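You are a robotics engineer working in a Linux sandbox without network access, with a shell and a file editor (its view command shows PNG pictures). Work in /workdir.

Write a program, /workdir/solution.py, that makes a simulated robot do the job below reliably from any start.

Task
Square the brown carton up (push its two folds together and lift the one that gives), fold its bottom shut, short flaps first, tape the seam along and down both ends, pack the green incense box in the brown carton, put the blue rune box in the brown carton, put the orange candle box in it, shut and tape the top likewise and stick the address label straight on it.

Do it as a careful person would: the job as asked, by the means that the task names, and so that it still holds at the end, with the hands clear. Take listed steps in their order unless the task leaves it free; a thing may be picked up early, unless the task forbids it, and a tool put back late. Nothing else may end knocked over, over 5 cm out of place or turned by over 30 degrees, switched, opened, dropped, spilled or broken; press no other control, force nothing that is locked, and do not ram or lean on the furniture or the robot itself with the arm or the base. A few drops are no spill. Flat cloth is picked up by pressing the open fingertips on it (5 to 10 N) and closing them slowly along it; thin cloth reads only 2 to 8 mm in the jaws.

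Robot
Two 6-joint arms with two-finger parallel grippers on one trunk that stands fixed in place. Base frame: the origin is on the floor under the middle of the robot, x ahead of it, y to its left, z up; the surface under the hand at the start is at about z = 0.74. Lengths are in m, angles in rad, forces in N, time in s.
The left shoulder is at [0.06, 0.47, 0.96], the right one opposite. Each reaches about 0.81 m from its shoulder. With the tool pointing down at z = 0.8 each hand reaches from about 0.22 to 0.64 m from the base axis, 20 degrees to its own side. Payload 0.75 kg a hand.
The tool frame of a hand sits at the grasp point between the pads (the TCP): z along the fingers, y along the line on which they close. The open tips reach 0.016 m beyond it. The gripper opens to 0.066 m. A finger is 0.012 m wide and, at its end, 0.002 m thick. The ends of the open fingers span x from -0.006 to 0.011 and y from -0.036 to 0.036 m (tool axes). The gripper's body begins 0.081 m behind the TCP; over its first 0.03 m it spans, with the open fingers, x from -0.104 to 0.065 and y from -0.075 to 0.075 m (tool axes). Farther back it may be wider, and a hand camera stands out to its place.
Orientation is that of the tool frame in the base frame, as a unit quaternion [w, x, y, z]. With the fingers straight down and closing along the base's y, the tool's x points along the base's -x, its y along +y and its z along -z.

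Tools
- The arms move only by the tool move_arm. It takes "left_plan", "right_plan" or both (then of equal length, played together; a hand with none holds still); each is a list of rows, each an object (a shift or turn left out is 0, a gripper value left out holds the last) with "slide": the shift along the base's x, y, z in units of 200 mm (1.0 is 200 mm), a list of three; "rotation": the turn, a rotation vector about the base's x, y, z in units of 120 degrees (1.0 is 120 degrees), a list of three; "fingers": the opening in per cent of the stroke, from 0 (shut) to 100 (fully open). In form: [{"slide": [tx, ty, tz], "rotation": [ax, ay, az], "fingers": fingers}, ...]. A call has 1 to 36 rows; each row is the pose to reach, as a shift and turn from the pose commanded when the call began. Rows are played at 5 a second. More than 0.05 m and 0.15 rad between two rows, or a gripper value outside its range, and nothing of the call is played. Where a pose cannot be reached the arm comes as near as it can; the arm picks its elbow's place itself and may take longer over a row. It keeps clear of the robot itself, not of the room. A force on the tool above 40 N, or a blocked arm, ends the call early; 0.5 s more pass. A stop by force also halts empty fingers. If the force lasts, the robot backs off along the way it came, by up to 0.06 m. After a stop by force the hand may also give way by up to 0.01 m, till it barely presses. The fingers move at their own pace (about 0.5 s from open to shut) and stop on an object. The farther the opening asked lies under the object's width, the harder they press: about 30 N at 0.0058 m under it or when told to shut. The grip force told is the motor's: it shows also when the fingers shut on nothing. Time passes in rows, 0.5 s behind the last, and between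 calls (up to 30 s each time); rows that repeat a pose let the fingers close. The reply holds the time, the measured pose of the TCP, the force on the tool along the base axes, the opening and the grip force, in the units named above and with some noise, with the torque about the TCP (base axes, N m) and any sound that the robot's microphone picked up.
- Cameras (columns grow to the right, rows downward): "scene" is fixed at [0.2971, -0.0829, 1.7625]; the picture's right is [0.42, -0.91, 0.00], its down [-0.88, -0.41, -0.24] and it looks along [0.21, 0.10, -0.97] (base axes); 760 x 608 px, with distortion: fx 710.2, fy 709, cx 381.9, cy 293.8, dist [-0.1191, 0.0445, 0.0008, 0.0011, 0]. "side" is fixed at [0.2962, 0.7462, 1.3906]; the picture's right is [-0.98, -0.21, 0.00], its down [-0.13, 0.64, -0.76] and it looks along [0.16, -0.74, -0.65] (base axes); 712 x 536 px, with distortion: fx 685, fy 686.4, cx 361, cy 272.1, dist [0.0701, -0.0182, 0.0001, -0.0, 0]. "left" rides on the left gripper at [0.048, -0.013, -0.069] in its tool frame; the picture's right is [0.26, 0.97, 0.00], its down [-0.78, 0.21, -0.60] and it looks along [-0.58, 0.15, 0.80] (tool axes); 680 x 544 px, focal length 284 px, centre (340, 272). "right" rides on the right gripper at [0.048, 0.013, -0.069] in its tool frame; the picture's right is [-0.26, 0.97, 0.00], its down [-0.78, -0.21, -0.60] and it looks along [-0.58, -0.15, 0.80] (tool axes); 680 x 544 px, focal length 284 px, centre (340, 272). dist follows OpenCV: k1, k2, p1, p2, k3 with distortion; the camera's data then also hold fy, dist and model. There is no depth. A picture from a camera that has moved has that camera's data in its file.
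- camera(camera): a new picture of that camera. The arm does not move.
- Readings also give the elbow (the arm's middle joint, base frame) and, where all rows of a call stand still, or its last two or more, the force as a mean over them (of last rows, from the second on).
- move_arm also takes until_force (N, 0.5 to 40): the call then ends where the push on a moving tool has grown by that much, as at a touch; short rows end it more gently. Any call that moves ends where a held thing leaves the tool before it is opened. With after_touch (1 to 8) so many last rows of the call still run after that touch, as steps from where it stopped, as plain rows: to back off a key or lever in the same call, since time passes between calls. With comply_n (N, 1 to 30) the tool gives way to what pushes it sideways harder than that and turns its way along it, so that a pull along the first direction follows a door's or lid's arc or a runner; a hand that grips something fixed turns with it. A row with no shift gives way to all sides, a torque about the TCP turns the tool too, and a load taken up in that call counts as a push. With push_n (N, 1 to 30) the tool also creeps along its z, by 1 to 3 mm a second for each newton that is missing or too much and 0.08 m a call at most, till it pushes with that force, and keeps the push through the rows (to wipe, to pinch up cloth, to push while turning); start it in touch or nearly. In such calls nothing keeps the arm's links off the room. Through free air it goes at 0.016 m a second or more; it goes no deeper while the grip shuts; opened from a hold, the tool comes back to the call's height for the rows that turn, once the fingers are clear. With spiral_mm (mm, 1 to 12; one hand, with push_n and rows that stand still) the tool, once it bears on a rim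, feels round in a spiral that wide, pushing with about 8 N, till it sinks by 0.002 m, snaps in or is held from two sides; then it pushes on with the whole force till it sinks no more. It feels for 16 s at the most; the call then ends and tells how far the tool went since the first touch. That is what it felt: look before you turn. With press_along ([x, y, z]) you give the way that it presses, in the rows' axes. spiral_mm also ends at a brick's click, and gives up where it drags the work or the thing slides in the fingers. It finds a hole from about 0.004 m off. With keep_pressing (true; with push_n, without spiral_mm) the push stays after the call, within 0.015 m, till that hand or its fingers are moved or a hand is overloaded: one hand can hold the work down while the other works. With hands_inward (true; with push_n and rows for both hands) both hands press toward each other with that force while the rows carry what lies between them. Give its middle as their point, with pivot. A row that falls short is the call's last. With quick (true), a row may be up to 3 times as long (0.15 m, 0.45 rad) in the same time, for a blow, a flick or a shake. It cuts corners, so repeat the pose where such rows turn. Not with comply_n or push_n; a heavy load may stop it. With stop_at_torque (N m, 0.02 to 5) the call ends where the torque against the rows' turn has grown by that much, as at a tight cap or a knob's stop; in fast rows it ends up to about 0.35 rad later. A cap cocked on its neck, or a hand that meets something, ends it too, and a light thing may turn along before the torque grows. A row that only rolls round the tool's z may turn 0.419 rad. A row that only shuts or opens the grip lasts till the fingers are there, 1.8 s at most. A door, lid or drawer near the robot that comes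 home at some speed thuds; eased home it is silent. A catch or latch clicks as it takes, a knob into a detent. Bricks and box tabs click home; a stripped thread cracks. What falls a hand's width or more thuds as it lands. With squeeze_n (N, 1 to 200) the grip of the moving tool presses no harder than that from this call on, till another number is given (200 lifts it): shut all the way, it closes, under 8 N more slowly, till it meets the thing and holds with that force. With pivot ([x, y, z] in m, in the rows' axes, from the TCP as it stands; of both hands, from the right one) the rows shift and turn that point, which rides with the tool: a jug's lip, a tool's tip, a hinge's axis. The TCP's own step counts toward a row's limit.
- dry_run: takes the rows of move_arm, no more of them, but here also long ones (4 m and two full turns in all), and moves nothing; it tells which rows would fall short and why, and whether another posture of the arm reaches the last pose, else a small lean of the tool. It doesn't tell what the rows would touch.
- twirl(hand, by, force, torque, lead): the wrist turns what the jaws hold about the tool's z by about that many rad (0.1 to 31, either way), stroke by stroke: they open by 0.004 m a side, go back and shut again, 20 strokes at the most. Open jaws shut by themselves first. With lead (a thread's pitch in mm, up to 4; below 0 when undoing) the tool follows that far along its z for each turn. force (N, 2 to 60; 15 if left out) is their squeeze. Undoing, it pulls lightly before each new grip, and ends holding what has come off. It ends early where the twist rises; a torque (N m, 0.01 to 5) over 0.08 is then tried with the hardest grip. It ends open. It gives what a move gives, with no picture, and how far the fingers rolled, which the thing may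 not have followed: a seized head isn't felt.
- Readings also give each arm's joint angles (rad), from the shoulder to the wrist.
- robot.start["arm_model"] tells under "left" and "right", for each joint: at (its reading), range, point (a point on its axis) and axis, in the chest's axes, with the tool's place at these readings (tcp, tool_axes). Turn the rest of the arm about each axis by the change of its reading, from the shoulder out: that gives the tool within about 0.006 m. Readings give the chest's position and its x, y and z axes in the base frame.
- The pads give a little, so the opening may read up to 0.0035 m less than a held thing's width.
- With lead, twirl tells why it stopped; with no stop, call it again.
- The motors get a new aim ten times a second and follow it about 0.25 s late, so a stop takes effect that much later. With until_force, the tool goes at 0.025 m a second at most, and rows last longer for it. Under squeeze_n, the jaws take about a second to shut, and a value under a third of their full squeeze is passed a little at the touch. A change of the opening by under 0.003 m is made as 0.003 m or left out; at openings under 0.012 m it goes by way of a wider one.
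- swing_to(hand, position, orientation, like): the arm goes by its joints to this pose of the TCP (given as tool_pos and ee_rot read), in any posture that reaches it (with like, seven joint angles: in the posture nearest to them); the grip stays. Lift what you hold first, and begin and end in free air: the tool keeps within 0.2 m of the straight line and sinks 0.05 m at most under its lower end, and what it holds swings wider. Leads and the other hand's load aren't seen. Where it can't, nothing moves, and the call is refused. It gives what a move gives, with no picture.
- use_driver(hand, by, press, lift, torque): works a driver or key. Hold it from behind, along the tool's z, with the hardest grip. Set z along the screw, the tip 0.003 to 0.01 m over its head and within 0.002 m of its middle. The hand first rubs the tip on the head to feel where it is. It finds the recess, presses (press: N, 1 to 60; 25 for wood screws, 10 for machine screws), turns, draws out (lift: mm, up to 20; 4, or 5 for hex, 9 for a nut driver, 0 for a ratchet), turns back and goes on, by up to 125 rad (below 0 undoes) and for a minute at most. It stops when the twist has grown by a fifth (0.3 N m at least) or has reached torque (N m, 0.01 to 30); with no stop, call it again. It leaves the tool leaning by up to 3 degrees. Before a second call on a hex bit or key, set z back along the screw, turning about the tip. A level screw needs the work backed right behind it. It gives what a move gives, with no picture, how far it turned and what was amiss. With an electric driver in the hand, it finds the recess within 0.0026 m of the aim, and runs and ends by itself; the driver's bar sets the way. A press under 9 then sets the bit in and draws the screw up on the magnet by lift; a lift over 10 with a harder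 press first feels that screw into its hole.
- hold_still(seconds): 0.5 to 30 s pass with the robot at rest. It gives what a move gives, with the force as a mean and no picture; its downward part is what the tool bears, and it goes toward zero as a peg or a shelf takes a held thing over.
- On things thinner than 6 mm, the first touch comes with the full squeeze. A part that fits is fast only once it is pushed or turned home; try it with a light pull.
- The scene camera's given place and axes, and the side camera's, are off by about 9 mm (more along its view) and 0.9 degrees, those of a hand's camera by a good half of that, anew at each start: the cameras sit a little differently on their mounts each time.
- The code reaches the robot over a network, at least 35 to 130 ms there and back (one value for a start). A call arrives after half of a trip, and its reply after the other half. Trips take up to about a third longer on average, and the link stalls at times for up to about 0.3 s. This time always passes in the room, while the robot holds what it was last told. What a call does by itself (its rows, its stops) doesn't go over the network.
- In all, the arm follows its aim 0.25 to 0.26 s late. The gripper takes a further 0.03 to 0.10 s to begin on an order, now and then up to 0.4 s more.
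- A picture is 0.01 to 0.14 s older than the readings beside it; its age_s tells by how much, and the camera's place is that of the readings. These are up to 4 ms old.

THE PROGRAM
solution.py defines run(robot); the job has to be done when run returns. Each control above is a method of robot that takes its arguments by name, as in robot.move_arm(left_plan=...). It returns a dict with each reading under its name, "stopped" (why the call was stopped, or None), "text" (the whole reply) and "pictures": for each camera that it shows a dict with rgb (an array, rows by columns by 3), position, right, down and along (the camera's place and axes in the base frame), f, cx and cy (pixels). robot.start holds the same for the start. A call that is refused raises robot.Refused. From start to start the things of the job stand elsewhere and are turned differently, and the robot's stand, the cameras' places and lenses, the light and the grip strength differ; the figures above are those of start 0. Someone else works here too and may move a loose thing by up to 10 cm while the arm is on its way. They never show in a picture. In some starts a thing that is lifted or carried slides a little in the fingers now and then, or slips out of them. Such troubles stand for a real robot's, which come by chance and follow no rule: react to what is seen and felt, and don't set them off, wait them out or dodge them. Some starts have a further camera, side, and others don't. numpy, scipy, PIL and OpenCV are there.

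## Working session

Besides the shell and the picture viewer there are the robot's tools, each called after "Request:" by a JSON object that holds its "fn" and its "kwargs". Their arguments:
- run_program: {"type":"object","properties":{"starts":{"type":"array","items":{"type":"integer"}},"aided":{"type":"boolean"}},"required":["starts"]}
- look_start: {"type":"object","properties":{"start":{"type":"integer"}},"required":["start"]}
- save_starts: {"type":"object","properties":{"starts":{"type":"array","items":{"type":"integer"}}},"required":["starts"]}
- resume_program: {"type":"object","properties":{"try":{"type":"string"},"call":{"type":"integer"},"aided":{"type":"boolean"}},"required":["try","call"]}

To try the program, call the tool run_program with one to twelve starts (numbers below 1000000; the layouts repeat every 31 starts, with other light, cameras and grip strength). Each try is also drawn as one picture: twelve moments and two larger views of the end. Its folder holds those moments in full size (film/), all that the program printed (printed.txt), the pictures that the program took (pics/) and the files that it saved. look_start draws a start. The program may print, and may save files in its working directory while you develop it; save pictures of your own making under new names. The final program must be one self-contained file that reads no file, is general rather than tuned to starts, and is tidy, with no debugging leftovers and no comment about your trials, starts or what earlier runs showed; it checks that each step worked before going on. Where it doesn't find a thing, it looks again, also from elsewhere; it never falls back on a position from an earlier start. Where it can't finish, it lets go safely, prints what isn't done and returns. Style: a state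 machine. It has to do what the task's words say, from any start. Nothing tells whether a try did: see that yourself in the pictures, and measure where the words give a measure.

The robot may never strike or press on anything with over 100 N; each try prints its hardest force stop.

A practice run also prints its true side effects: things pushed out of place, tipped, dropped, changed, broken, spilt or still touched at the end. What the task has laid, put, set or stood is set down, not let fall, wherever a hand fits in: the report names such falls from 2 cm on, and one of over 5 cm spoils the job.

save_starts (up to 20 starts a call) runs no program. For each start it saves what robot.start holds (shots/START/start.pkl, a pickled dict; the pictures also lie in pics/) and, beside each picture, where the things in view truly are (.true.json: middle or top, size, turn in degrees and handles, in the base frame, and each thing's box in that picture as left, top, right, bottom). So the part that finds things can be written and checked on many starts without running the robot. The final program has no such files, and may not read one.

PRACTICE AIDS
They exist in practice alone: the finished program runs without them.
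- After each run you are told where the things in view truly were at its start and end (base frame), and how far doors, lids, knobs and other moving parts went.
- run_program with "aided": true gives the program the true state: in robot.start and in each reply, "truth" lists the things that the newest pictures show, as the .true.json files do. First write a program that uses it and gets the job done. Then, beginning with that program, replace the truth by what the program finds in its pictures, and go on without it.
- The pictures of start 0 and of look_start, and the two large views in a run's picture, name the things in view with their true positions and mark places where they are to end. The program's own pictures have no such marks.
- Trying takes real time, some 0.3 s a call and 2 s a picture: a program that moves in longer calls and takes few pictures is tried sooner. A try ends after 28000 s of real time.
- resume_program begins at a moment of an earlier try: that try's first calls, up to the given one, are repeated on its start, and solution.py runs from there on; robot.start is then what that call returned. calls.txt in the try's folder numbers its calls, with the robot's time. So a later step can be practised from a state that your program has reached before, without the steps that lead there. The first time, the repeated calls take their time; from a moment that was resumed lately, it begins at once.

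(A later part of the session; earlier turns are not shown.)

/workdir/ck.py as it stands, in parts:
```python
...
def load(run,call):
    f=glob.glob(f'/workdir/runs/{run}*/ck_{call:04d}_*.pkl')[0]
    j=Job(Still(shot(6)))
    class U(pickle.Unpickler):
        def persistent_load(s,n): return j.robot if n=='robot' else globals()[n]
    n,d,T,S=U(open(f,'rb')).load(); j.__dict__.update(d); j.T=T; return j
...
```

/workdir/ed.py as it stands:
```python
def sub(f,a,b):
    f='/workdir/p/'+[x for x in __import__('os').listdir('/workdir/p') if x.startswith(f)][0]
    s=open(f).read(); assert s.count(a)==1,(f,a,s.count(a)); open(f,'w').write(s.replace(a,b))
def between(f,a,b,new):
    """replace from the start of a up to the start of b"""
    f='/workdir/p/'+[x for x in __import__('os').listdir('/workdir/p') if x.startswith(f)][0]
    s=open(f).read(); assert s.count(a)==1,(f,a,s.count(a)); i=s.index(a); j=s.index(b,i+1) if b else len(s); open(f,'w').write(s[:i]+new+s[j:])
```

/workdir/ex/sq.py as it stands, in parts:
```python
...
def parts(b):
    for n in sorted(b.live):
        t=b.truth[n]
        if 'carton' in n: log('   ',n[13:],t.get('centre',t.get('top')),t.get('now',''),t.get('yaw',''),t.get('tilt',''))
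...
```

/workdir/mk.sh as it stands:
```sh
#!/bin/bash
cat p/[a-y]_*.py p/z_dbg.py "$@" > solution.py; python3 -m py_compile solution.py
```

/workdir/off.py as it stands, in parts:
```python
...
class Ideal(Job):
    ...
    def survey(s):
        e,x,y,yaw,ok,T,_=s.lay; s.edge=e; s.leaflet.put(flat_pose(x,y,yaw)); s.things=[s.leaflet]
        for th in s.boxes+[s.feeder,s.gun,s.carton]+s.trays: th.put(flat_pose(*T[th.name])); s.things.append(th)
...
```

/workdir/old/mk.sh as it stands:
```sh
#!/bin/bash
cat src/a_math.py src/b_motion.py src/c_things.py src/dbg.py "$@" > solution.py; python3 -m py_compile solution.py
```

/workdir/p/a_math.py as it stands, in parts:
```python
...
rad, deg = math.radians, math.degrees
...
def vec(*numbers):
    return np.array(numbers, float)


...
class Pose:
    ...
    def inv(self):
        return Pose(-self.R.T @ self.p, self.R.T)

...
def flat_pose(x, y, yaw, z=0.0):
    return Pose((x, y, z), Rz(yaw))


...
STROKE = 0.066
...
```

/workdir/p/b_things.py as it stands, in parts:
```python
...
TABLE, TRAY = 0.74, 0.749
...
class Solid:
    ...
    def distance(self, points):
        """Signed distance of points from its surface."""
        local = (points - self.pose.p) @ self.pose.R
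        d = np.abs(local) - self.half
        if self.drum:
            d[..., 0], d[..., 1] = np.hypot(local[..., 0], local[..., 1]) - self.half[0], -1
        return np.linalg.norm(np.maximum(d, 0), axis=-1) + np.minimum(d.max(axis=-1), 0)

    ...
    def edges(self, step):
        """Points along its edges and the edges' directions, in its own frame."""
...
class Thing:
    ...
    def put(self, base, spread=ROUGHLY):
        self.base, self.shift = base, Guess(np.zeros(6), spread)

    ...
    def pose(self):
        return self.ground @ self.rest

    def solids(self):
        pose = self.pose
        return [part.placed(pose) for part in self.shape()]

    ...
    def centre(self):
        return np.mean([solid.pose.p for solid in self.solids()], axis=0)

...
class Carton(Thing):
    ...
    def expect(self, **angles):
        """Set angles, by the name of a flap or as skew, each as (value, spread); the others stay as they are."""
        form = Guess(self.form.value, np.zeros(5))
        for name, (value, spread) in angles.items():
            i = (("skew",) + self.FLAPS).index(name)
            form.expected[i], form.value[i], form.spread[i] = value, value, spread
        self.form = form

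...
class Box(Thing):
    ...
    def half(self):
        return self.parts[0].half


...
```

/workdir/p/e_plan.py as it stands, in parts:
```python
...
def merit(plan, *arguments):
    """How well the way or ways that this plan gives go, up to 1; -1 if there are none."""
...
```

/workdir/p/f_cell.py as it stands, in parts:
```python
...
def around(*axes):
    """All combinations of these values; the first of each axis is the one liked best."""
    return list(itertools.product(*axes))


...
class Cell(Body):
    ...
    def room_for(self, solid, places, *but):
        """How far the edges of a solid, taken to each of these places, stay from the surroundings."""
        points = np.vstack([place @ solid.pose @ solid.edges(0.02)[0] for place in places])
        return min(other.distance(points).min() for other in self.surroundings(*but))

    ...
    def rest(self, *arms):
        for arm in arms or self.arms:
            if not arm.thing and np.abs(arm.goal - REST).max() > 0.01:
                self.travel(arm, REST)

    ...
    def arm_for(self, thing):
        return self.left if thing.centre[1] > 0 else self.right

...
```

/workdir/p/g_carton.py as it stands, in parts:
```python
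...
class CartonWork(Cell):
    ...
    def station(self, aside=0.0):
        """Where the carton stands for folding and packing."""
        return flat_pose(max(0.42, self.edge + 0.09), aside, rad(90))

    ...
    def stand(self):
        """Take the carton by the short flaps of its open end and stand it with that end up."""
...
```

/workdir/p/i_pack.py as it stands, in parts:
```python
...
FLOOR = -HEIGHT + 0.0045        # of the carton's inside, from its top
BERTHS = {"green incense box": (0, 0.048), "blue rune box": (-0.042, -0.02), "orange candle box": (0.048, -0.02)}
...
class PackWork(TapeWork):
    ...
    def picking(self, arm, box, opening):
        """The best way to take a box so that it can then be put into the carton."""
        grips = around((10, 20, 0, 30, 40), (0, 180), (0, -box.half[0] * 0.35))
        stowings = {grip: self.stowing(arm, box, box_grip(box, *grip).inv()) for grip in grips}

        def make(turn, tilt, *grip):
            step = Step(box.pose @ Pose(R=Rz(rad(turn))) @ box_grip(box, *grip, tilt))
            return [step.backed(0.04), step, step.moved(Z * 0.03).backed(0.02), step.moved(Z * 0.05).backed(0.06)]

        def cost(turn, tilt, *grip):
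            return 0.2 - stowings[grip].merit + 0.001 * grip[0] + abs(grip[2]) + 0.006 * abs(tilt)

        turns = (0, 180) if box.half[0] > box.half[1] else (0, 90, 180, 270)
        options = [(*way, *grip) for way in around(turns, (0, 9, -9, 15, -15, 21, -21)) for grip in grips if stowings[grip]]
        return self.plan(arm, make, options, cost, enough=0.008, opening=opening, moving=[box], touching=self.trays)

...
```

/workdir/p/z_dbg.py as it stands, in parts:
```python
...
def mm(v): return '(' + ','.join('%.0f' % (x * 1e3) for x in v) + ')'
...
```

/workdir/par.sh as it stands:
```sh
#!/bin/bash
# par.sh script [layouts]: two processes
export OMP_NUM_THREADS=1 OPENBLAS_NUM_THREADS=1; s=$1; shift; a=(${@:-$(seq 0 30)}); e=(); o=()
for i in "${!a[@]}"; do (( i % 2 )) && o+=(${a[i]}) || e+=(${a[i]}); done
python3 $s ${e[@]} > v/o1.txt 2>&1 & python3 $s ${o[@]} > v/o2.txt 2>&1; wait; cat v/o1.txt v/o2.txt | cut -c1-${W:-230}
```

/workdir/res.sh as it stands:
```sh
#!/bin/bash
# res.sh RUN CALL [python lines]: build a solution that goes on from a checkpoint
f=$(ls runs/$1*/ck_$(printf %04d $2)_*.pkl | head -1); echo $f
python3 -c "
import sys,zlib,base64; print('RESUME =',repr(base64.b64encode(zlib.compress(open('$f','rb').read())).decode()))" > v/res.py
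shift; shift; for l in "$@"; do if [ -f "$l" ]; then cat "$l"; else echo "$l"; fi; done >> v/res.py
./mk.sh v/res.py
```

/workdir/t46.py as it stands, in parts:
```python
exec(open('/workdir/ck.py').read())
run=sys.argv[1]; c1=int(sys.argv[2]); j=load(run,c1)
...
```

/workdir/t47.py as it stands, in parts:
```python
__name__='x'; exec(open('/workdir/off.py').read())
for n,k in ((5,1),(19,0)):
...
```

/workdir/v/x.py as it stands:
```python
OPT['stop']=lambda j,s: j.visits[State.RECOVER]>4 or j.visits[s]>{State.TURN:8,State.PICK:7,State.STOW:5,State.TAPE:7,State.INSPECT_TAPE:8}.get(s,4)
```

View /workdir/v/o.png

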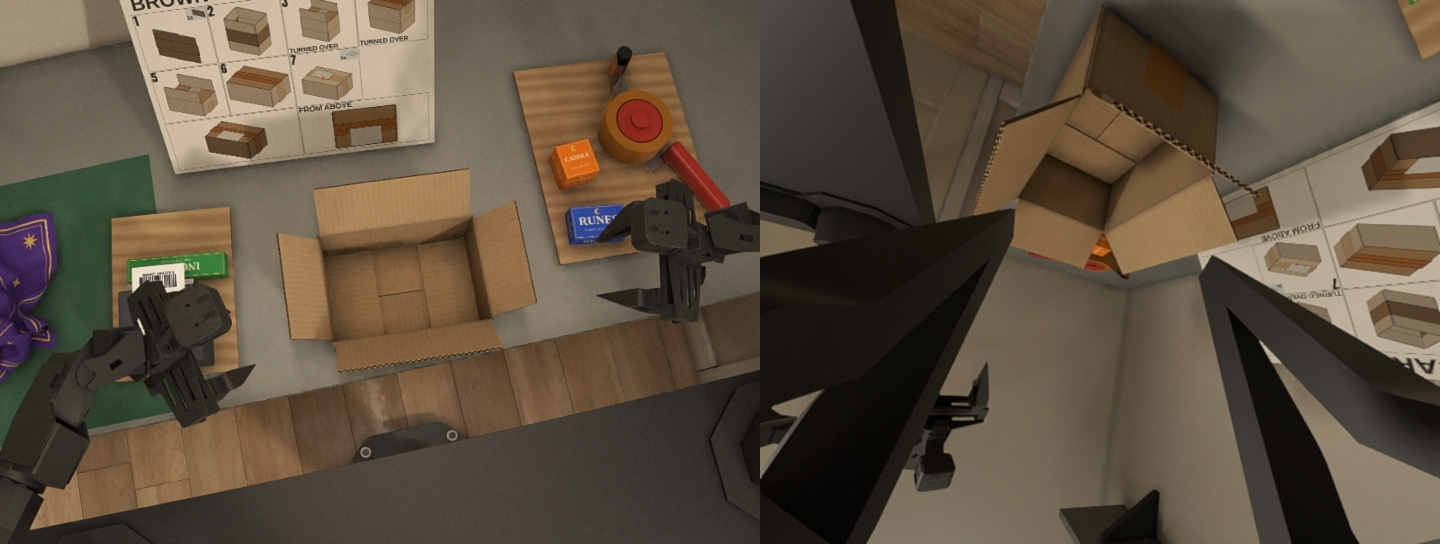

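```bash
cd /workdir && export OMP_NUM_THREADS=1 OPENBLAS_NUM_THREADS=1 && cat > t54.py <<'EOF'
exec(open('/workdir/ck.py').read())
j=load('107_start210',485); b=j.boxes[0]
print(b.pose.p, deg(b.pose.yaw), j.feeder.pose.p, deg(j.feeder.pose.yaw))
print('gap',[s.distance(b.pose@b.parts[0].edges(0.005)[0]).min() for s in j.feeder.solids()], (j.feeder.pose.inv()@b.pose).p)
t=time.time(); print(merit(j.picking,j.left,b,0.056), time.time()-t)
EOF
python3 t54.py; sed -n 60,247p p/b_things.py | sed -n '1,60p'; grep -n "def cover" -B32 -A22 p/a_math.py
```

```text
[0.5183 0.3194 0.762 ] 84.8088006771252 [0.4547 0.3401 0.824 ] 173.6184600574343
gap [np.float64(0.04869999999999993), np.float64(0.021466413214863624)] [-0.0655  0.0134 -0.062 ]
-1.0 4.490334510803223
            a, b = (d[:, :2] ** 2).sum(1), d[:, :2] @ o[:2]
            root = b * b - a * (o[:2] @ o[:2] - self.half[0] ** 2)
            root = np.sign(root) * np.sqrt(np.abs(root))
            near[:, :2], far[:, :2] = ((-b - root) / a)[:, None], ((-b + root) / a)[:, None]
        depth = near.max(1)
        return np.where((depth < far.min(1)) & (depth > 0), depth, np.inf), self.pose.R.T[near.argmax(1)]

    def balls(self):
        """Rows (x, y, z, radius) of balls that roughly fill it."""
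        radius = max(self.half.min(), 0.006)
        grid = [np.linspace(-1, 1, math.ceil(h / radius * 1.3)) * (h - radius) if h > radius else [0] for h in self.half]
        middles = self.pose @ np.array(list(itertools.product(*grid)))
        middles = middles[self.distance(middles) < -0.7 * self.half.min()]
        return np.column_stack([middles, np.full(len(middles), radius)])


class Thing:
    """Solids that move as one. Its pose is a base, a correction that is being estimated, and how it rests."""

    def __init__(self, name, parts, rest=Pose(), symmetry=2 * math.pi, weight=0.0, balance=(0, 0, 0)):
        self.name, self.parts, self.rest, self.symmetry = name, parts, rest, symmetry
        self.weight, self.balance = weight, balance
        self.base = self.shift = None
        self.put(Pose())

    def put(self, base, spread=ROUGHLY):
        self.base, self.shift = base, Guess(np.zeros(6), spread)

    @property
    def ground(self):
        return self.base @ self.shift.pose

    @property
    def pose(self):
        return self.ground @ self.rest

    def solids(self):
        pose = self.pose
        return [part.placed(pose) for part in self.shape()]

    @property
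    def centre(self):
        return np.mean([solid.pose.p for solid in self.solids()], axis=0)

    def balls(self, pose):
        return np.vstack([part.placed(pose).balls() for part in self.parts])

    def shape(self):
        return self.parts

    def guesses(self):
        return [self.shift]


class Carton(Thing):
    """The carton about the middle of its walls: x along it to the left, y to the near wall, z to the end in work.

    Its form is the angle between its walls, then how far each flap of that end is folded (degrees).
    """

192-        tool, elbow, wrist, axes = self.chain(q)
193-        points = np.array([self.shoulder] * 2 + [elbow] + [wrist] * 3)
194-        return tool, np.vstack([np.cross(axes, tool.p - points).T, np.transpose(axes)])
195-
196-    def ik(self, poses, bend):
197-        """Postures for these poses with the wrist bent one way (1) or the other (-1); too far gives a straight elbow."""
198-        m, R = -self.side, np.array([pose.R for pose in poses])
199-        w = np.array([pose.p for pose in poses]) - R[..., 2] * HAND_LENGTH - self.shoulder
200-        c = ((w * w).sum(-1) - UPPER_ARM ** 2 - FOREARM ** 2) / (2 * UPPER_ARM * FOREARM)
201-        waist, elbow = np.arctan2(w[:, 1], w[:, 0]), np.arccos(np.clip(c, -1, 1))
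202-        lift = (np.arctan2(np.hypot(w[:, 0], w[:, 1]), w[:, 2])
203-                - np.arctan2(FOREARM * np.sin(elbow), UPPER_ARM + FOREARM * np.cos(elbow)))
204-        M = bend * np.swapaxes(Rz(waist) @ Ry(lift + elbow), 1, 2) @ R
205-        return np.column_stack([m * waist, lift - ELBOW_BEND, elbow + ELBOW_BEND - np.maximum(c - 1, 0),
206-                                m * np.arctan2(M[:, 1, 2], M[:, 0, 2]), bend * np.arccos(np.clip(bend * M[:, 2, 2], -1, 1)),
207-                                m * np.arctan2(M[:, 2, 1], -M[:, 2, 0])])
208-
209-    def sag_and_friction(self, q):
210-        """How far a joint's command has to lead its reading: against gravity, and against friction."""
211-        tool, elbow, wrist, axes = self.chain(q)
212-        base, along = self.shoulder, tool.R[:, 2]
213-        links = [(0.8, base + (elbow - base) * 0.7), (0.32, elbow + (wrist - elbow) * 0.35),
214-                 (0.41, elbow + (wrist - elbow) * 0.8), (0.1, wrist + along * 0.04),
215-                 (0.55, wrist + along * 0.1 - tool.R[:, 0] * 0.01)]
216-        torque, mass, moment = np.zeros(6), 0.0, np.zeros(3)
217-        for j, pivot in zip(range(5, 0, -1), (wrist, wrist, wrist, elbow, base)):
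218-            mass, moment = mass + links[j - 1][0], moment + links[j - 1][0] * links[j - 1][1]
219-            lever = moment - mass * pivot
220-            torque[j] = 9.81 * (lever[0] * axes[j][1] - lever[1] * axes[j][0])
221-        sag = vec(0, -1.85, 0.9, 0, -1.0, 0) - vec(0, 2.85, 2.9, 16, 7, 0) * torque
222-        return sag * 1e-3, vec(4.9, 4.0 + 1.2 * abs(torque[1]), 8.5, 4.3, 3.2, 7.5) * 1e-3
223-
224:    def cover(self, postures, opening, held=None):
225-        """Middles (posture, ball, 3) and radii of the balls that cover the arm and what it holds."""
226-        fingers = [(FINGER_BALLS + vec(0, opening / 2, 0, 0)) * vec(1, side, 1, 1) for side in (1, -1)]
227-        own = np.vstack([np.stack(fingers, 1).reshape(-1, 4), HAND_BALLS] + ([] if held is None else [held]))
228-        tool, elbow, wrist, _ = self.chain(postures)
229-        links = [wrist + (elbow - wrist) * t for t in np.linspace(0.15, 1, 7)]
230-        links += [elbow + (self.shoulder - elbow) * t for t in (0.2, 0.4, 0.6)]
231-        middles = np.concatenate([tool.p[:, None] + own[:, :3] @ np.swapaxes(tool.R, 1, 2), np.stack(links, 1)], 1)
232-        return middles, np.r_[own[:, 3], 0.04, 0.04, 0.034, 0.03, 0.03, 0.035, 0.05, 0.05, 0.05, 0.05]
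233-
234-
235-def ease(postures):
236-    """How far a run of postures stays from what an arm cannot do (rad); below 0 it cannot follow it."""
237-    if len(postures) > 1 and np.abs(np.diff(postures, axis=0)).max() > 2.5:
238-        return -1.0
239-    return float(min((postures - RANGE[:, 0]).min(), (RANGE[:, 1] - postures).min(),
240-                     np.abs(postures[:, 4]).min() - STRAIGHT_WRIST))
```

```bash
cd /workdir && export OMP_NUM_THREADS=1 OPENBLAS_NUM_THREADS=1 && cat > t55.py <<'EOF'
__name__='x'; exec(open('/workdir/off.py').read())
K=int(os.environ.get('K',2))
def cases(n):
    j=Ideal(n); j.ws=[]; j.survey(); j.rest(); c=j.carton; c.bottom_shut=True; c.stand(); c.put(j.station()); c.expect(skew=(90,0),**{f:(-40,0) for f in c.FLAPS}); rng=np.random.default_rng(n+int(os.environ.get('S',0)))
    for b in j.boxes:
        g=b.ground; tray=min(j.trays,key=lambda t:t.solids()[0].distance(b.centre)); k=0
        for _ in range(300):
            a,r=rng.uniform(0,6.3),rng.uniform(0.03,0.1); b.put(flat_pose(g.p[0]+r*math.cos(a),g.p[1]+r*math.sin(a),g.yaw+rad(rng.uniform(-15,15))))
            if tray.solids()[0].distance(vec(*b.centre[:2],TABLE+0.004))>-0.003 or j.room_for(b.parts[0],[b.pose],b,*j.trays)<0.018: continue
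            yield j,b,k; k+=1
            if k==K: break
        b.put(g); j.things.remove(b); c.contents[b]=flat_pose(*BERTHS[b.name],0,FLOOR+b.half[2])
if not os.environ.get('LIB'):
  for n in map(int,sys.argv[1:]):
    out=[]
    for j,b,k in cases(n):
        m=merit(j.picking,j.arm_for(b),b,min(STROKE,2*b.half[1]+0.02)); out.append(f'{b.name[0]}{m:.1f}'+(mm(b.centre[:2]) if m<0.1 else ''))
    print(n,' '.join(out),flush=True)
EOF
time ./par.sh t55.py
```

```text
0 g0.8 g0.7 b1.0 b1.0 o0.9 o0.9
2 g0.8 g0.8 b0.9 b1.0 o0.9 o0.9
4 g-1.0(430,246) g0.3 b1.0 b1.0 o0.9 o0.9
6 g0.8 g0.8 b1.0 b1.0 o0.9 o0.9
8 g0.8 g0.8 b1.0 b1.0 o0.9 o0.9
10 g0.6 g0.5 b1.0 b1.0 o0.9 o0.9
12 g0.7 g0.6 b0.9 b1.0 o0.9 o0.9
14 g0.8 g0.6 b1.0 b1.0 o0.9 o0.9
16 g0.8 g0.6 b1.0 b1.0 o0.9 o0.9
18 g0.8 g0.7 b1.0 b1.0 o0.9 o0.9
20 g0.8 g0.8 b1.0 b1.0 o0.9 o0.9
22 g0.8 g0.8 b1.0 b1.0 o0.9 o0.9
24 g0.8 g0.8 b1.0 b1.0 o0.9 o0.9
26 g0.8 g0.6 b0.9 b0.9 o0.9 o0.9
28 g0.5 g0.7 b1.0 b1.0 o0.9 o0.9
30 g0.8 g0.7 b0.8 b0.9 o0.9 o0.9
1 g0.8 g0.7 b0.9 b0.9 o0.9 o0.9
3 g0.7 g0.8 b0.9 b0.9 o0.9 o0.9
5 g0.8 g0.8 b-1.0(706,-423) b0.3 o0.9 o0.9
7 g0.8 g0.8 b0.9 b0.9 o0.9 o0.9
9 g0.8 g0.8 b1.0 b1.0 o0.9 o0.9
11 g0.8 g0.7 b1.0 b1.0 o0.9 o0.9
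13 g0.5 g0.8 b0.7 b0.9 o0.9 o0.9
15 g-1.0(530,362) g0.8 b1.0 b1.0 o0.9 o0.9
17 g0.8 g0.8 b0.9 b1.0 o0.9 o0.9
19 g0.7 g-1.0(621,272) b1.0 b1.0 o0.9 o0.9
21 g0.4 g0.8 b1.0 b1.0 o0.9 o0.9
23 g0.8 g0.8 b1.0 b0.9 o0.9 o0.9
25 g0.8 g0.8 b1.0 b1.0 o0.9 o0.9
27 g0.8 g0.8 b1.0 b1.0 o0.9 o0.9
29 g0.5 g0.8 b1.0 b1.0 o0.9 o0.9
real	5m1.174s
user	9m36.085s
sys	0m0.703s
```

```bash
cd /workdir && export OMP_NUM_THREADS=1 OPENBLAS_NUM_THREADS=1 && cat > e1.py <<'EOF'
from ed import *
sub('i_', "(0, -box.half[0] * 0.35))", "box.half[0] * vec(0, -0.35, -0.72, 0.72)[:2 + 2 * (box.half[0] > 0.05)])")
EOF
python3 e1.py; cat > t56.py <<'EOF'
import os; os.environ['LIB']='1'
exec(open('/workdir/t55.py').read())
def tell(j,b):
    t=time.time()
    try: w=j.picking(j.arm_for(b),b,min(STROKE,2*b.half[1]+0.02)); print(b.name,w.option,'ease %.2f room %.2f price %.2f'%(w.ease,w.room,w.price),'%.1fs'%(time.time()-t))
    except Trouble as e: print(b.name,'none','%.1fs'%(time.time()-t)); 
for n,i,kk in ((4,0,0),(15,0,0),(19,0,1),(5,1,0)):
    for j,b,k in cases(n):
        if b is j.boxes[i] and k==kk: print(n,mm(b.centre),end=' '); tell(j,b); break
EOF
python3 t56.py; python3 t54.py
```

```text
4 (430,246,762) green incense box (180, -21, 0, 180, np.float64(0.054)) ease 0.29 room 0.42 price 0.50 9.0s
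15 (530,362,762) green incense box (180, -15, 10, 0, np.float64(-0.054)) ease 0.35 room 0.70 price 0.40 8.9s
19 (621,272,762) green incense box (0, -9, 10, 0, np.float64(-0.054)) ease 0.23 room 1.01 price 0.49 8.2s
5 (706,-423,765) blue rune box none 3.6s
[0.5183 0.3194 0.762 ] 84.8088006771252 [0.4547 0.3401 0.824 ] 173.6184600574343
gap [np.float64(0.04869999999999993), np.float64(0.021466413214863624)] [-0.0655  0.0134 -0.062 ]
0.5093388503340499 8.785122632980347
```

```bash
cd /workdir && cat > e1.py <<'EOF'
from ed import *
sub('i_', """        grips = around((10, 20, 0, 30, 40), (0, 180), box.half[0] * vec(0, -0.35, -0.72, 0.72)[:2 + 2 * (box.half[0] > 0.05)])
""", """        shares = (0, -0.35, -0.72, 0.72) if box.half[0] > 0.05 else (0, -0.35)
        grips = around((10, 20, 0, 30, 40), (0, 180), box.half[0] * np.array(shares))
""")
EOF
python3 e1.py; ./res.sh 107_start210 470 "OPT['stop']=lambda j,s: len(j.carton.contents)>0 or j.visits[State.RECOVER]>3"
```

```text
runs/107_start210/ck_0470_PICK.pkl
```

Request:
{"fn": "resume_program", "kwargs": {"try": "107_start210", "call": 470, "aided": true}}

```text
start 210: the program ran to its end; ended at 902 s after 35 calls; force stops 0; side effects: none; picture: runs/112_start210/film.png
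truly, at the start (base frame, m): brown carton middle [0.414, 0.057, 0.742], turned -80.0 degrees; green incense box middle [0.584, 0.325, 0.762], turned 87.0 degrees; brown carton inside top [0.37, 0.049, 0.818], turned -80.0 degrees; blue rune box middle [0.45, -0.325, 0.765], turned -97.0 degrees; orange candle box middle [0.551, -0.314, 0.774], turned -86.0 degrees; address label middle [0.45, 0.34, 0.824], turned 84.0 degrees; brown carton left wall middle [0.408, 0.091, 0.748], turned to 2.0 degrees (shut 90.0, open 0.0); brown carton left bottom flap middle [0.325, 0.076, 0.748], turned to 0.0 degrees (shut 90.0, open 0.0); label feeder middle [0.424, 0.343, 0.786], turned 84.0 degrees; brown carton left top flap middle [0.492, 0.106, 0.748], turned to 0.0 degrees (shut 90.0, open 0.0); brown carton front bottom flap middle [0.327, 0.041, 0.742], turned to 0.0 degrees (shut 90.0, open 0.0); brown carton front top flap middle [0.502, 0.072, 0.742], turned to 0.0 degrees (shut 90.0, open 0.0); order board middle [0.485, 0.336, 0.744], turned 84.0 degrees; brown carton back bottom flap middle [0.353, -0.107, 0.751], turned to 0.0 degrees (shut 90.0, open 0.0); brown carton back wall middle [0.441, -0.091, 0.751], turned to 178.0 degrees (shut 90.0, open 0.0); brown carton back top flap middle [0.528, -0.075, 0.751], turned to 0.0 degrees (shut 90.0, open 0.0)
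truly, at the end (base frame, m): brown carton middle [0.488, -0.011, 0.792], turned -94.0 degrees; green incense box middle [0.366, -0.002, 0.76], turned -98.0 degrees; brown carton inside top [0.411, -0.006, 0.748], turned -94.0 degrees; blue rune box middle [0.45, -0.325, 0.765], turned -97.0 degrees; orange candle box middle [0.551, -0.314, 0.774], turned -86.0 degrees; address label middle [0.45, 0.34, 0.824], turned 84.0 degrees; brown carton right top flap middle [0.402, -0.143, 0.868], turned to -41.3 degrees (shut 90.0, open 0.0); brown carton left top flap middle [0.42, 0.13, 0.868], turned to -41.5 degrees (shut 90.0, open 0.0); brown carton back top flap middle [0.311, -0.001, 0.873], turned to -38.8 degrees (shut 90.0, open 0.0); brown carton left wall middle [0.418, 0.105, 0.792], turned to 89.4 degrees (shut 90.0, open 0.0); brown carton right wall middle [0.404, -0.118, 0.792], turned to 89.4 degrees (shut 90.0, open 0.0); label feeder middle [0.424, 0.343, 0.786], turned 84.0 degrees; brown carton back wall middle [0.334, -0.002, 0.792], turned to 90.6 degrees (shut 90.0, open 0.0); brown carton front top flap middle [0.512, -0.013, 0.873], turned to -38.7 degrees (shut 90.0, open 0.0); brown carton left bottom flap middle [0.416, 0.067, 0.745], turned to 89.7 degrees (shut 90.0, open 0.0); brown carton right bottom flap middle [0.406, -0.08, 0.745], turned to 89.7 degrees (shut 90.0, open 0.0)
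truly, parts that move: brown carton left wall turns from 90 (shut) to 0 (open) degrees: 2 at the start, 2 to 109.6 on the way, 89.4 at the end; brown carton left bottom flap turns from 90 (shut) to 0 (open) degrees: 0 at the start, -20.8 to 90.4 on the way, 89.7 at the end; brown carton left top flap turns from 90 (shut) to 0 (open) degrees: 0 at the start, -41.6 to 0.3 on the way, -41.5 at the end; brown carton front bottom flap turns from 90 (shut) to 0 (open) degrees: 0 at the start, -1.5 to 90.3 on the way, 90 at the end; brown carton front top flap turns from 90 (shut) to 0 (open) degrees: 0 at the start, -38.8 to 1.9 on the way, -38.7 at the end; brown carton back bottom flap turns from 90 (shut) to 0 (open) degrees: 0 at the start, -1.4 to 90.3 on the way, 90 at the end; brown carton back wall turns from 90 (shut) to 0 (open) degrees: 178 at the start, 70.4 to 178 on the way, 90.6 at the end; brown carton back top flap turns from 90 (shut) to 0 (open) degrees: 0 at the start, -38.9 to 1.5 on the way, -38.8 at the end
```

```bash
cd /workdir && cat $(ls -d runs/*/ | sort | tail -1)/log.txt | cut -c1-200; ./mk.sh v/x.py
```

```text
470 PICK cf0.64 w38.0 M (416,-7,793) h86 90 -43 -43 -41 -38 | T d(5,0,0) dh0.1 tilt0 89 -42 -41 -39 -39 / 90 90 90 90
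486 STOW cf0.86 w0.93 tr0.91 green(2,45,-32)-4 M (417,-7,793) h86 90 -43 -42 -40 -38 | T d(5,-0,1) dh0.2 tilt0 89 -42 -41 -39 -39 / 90 90 90 90
calls 505 cpu 21
```

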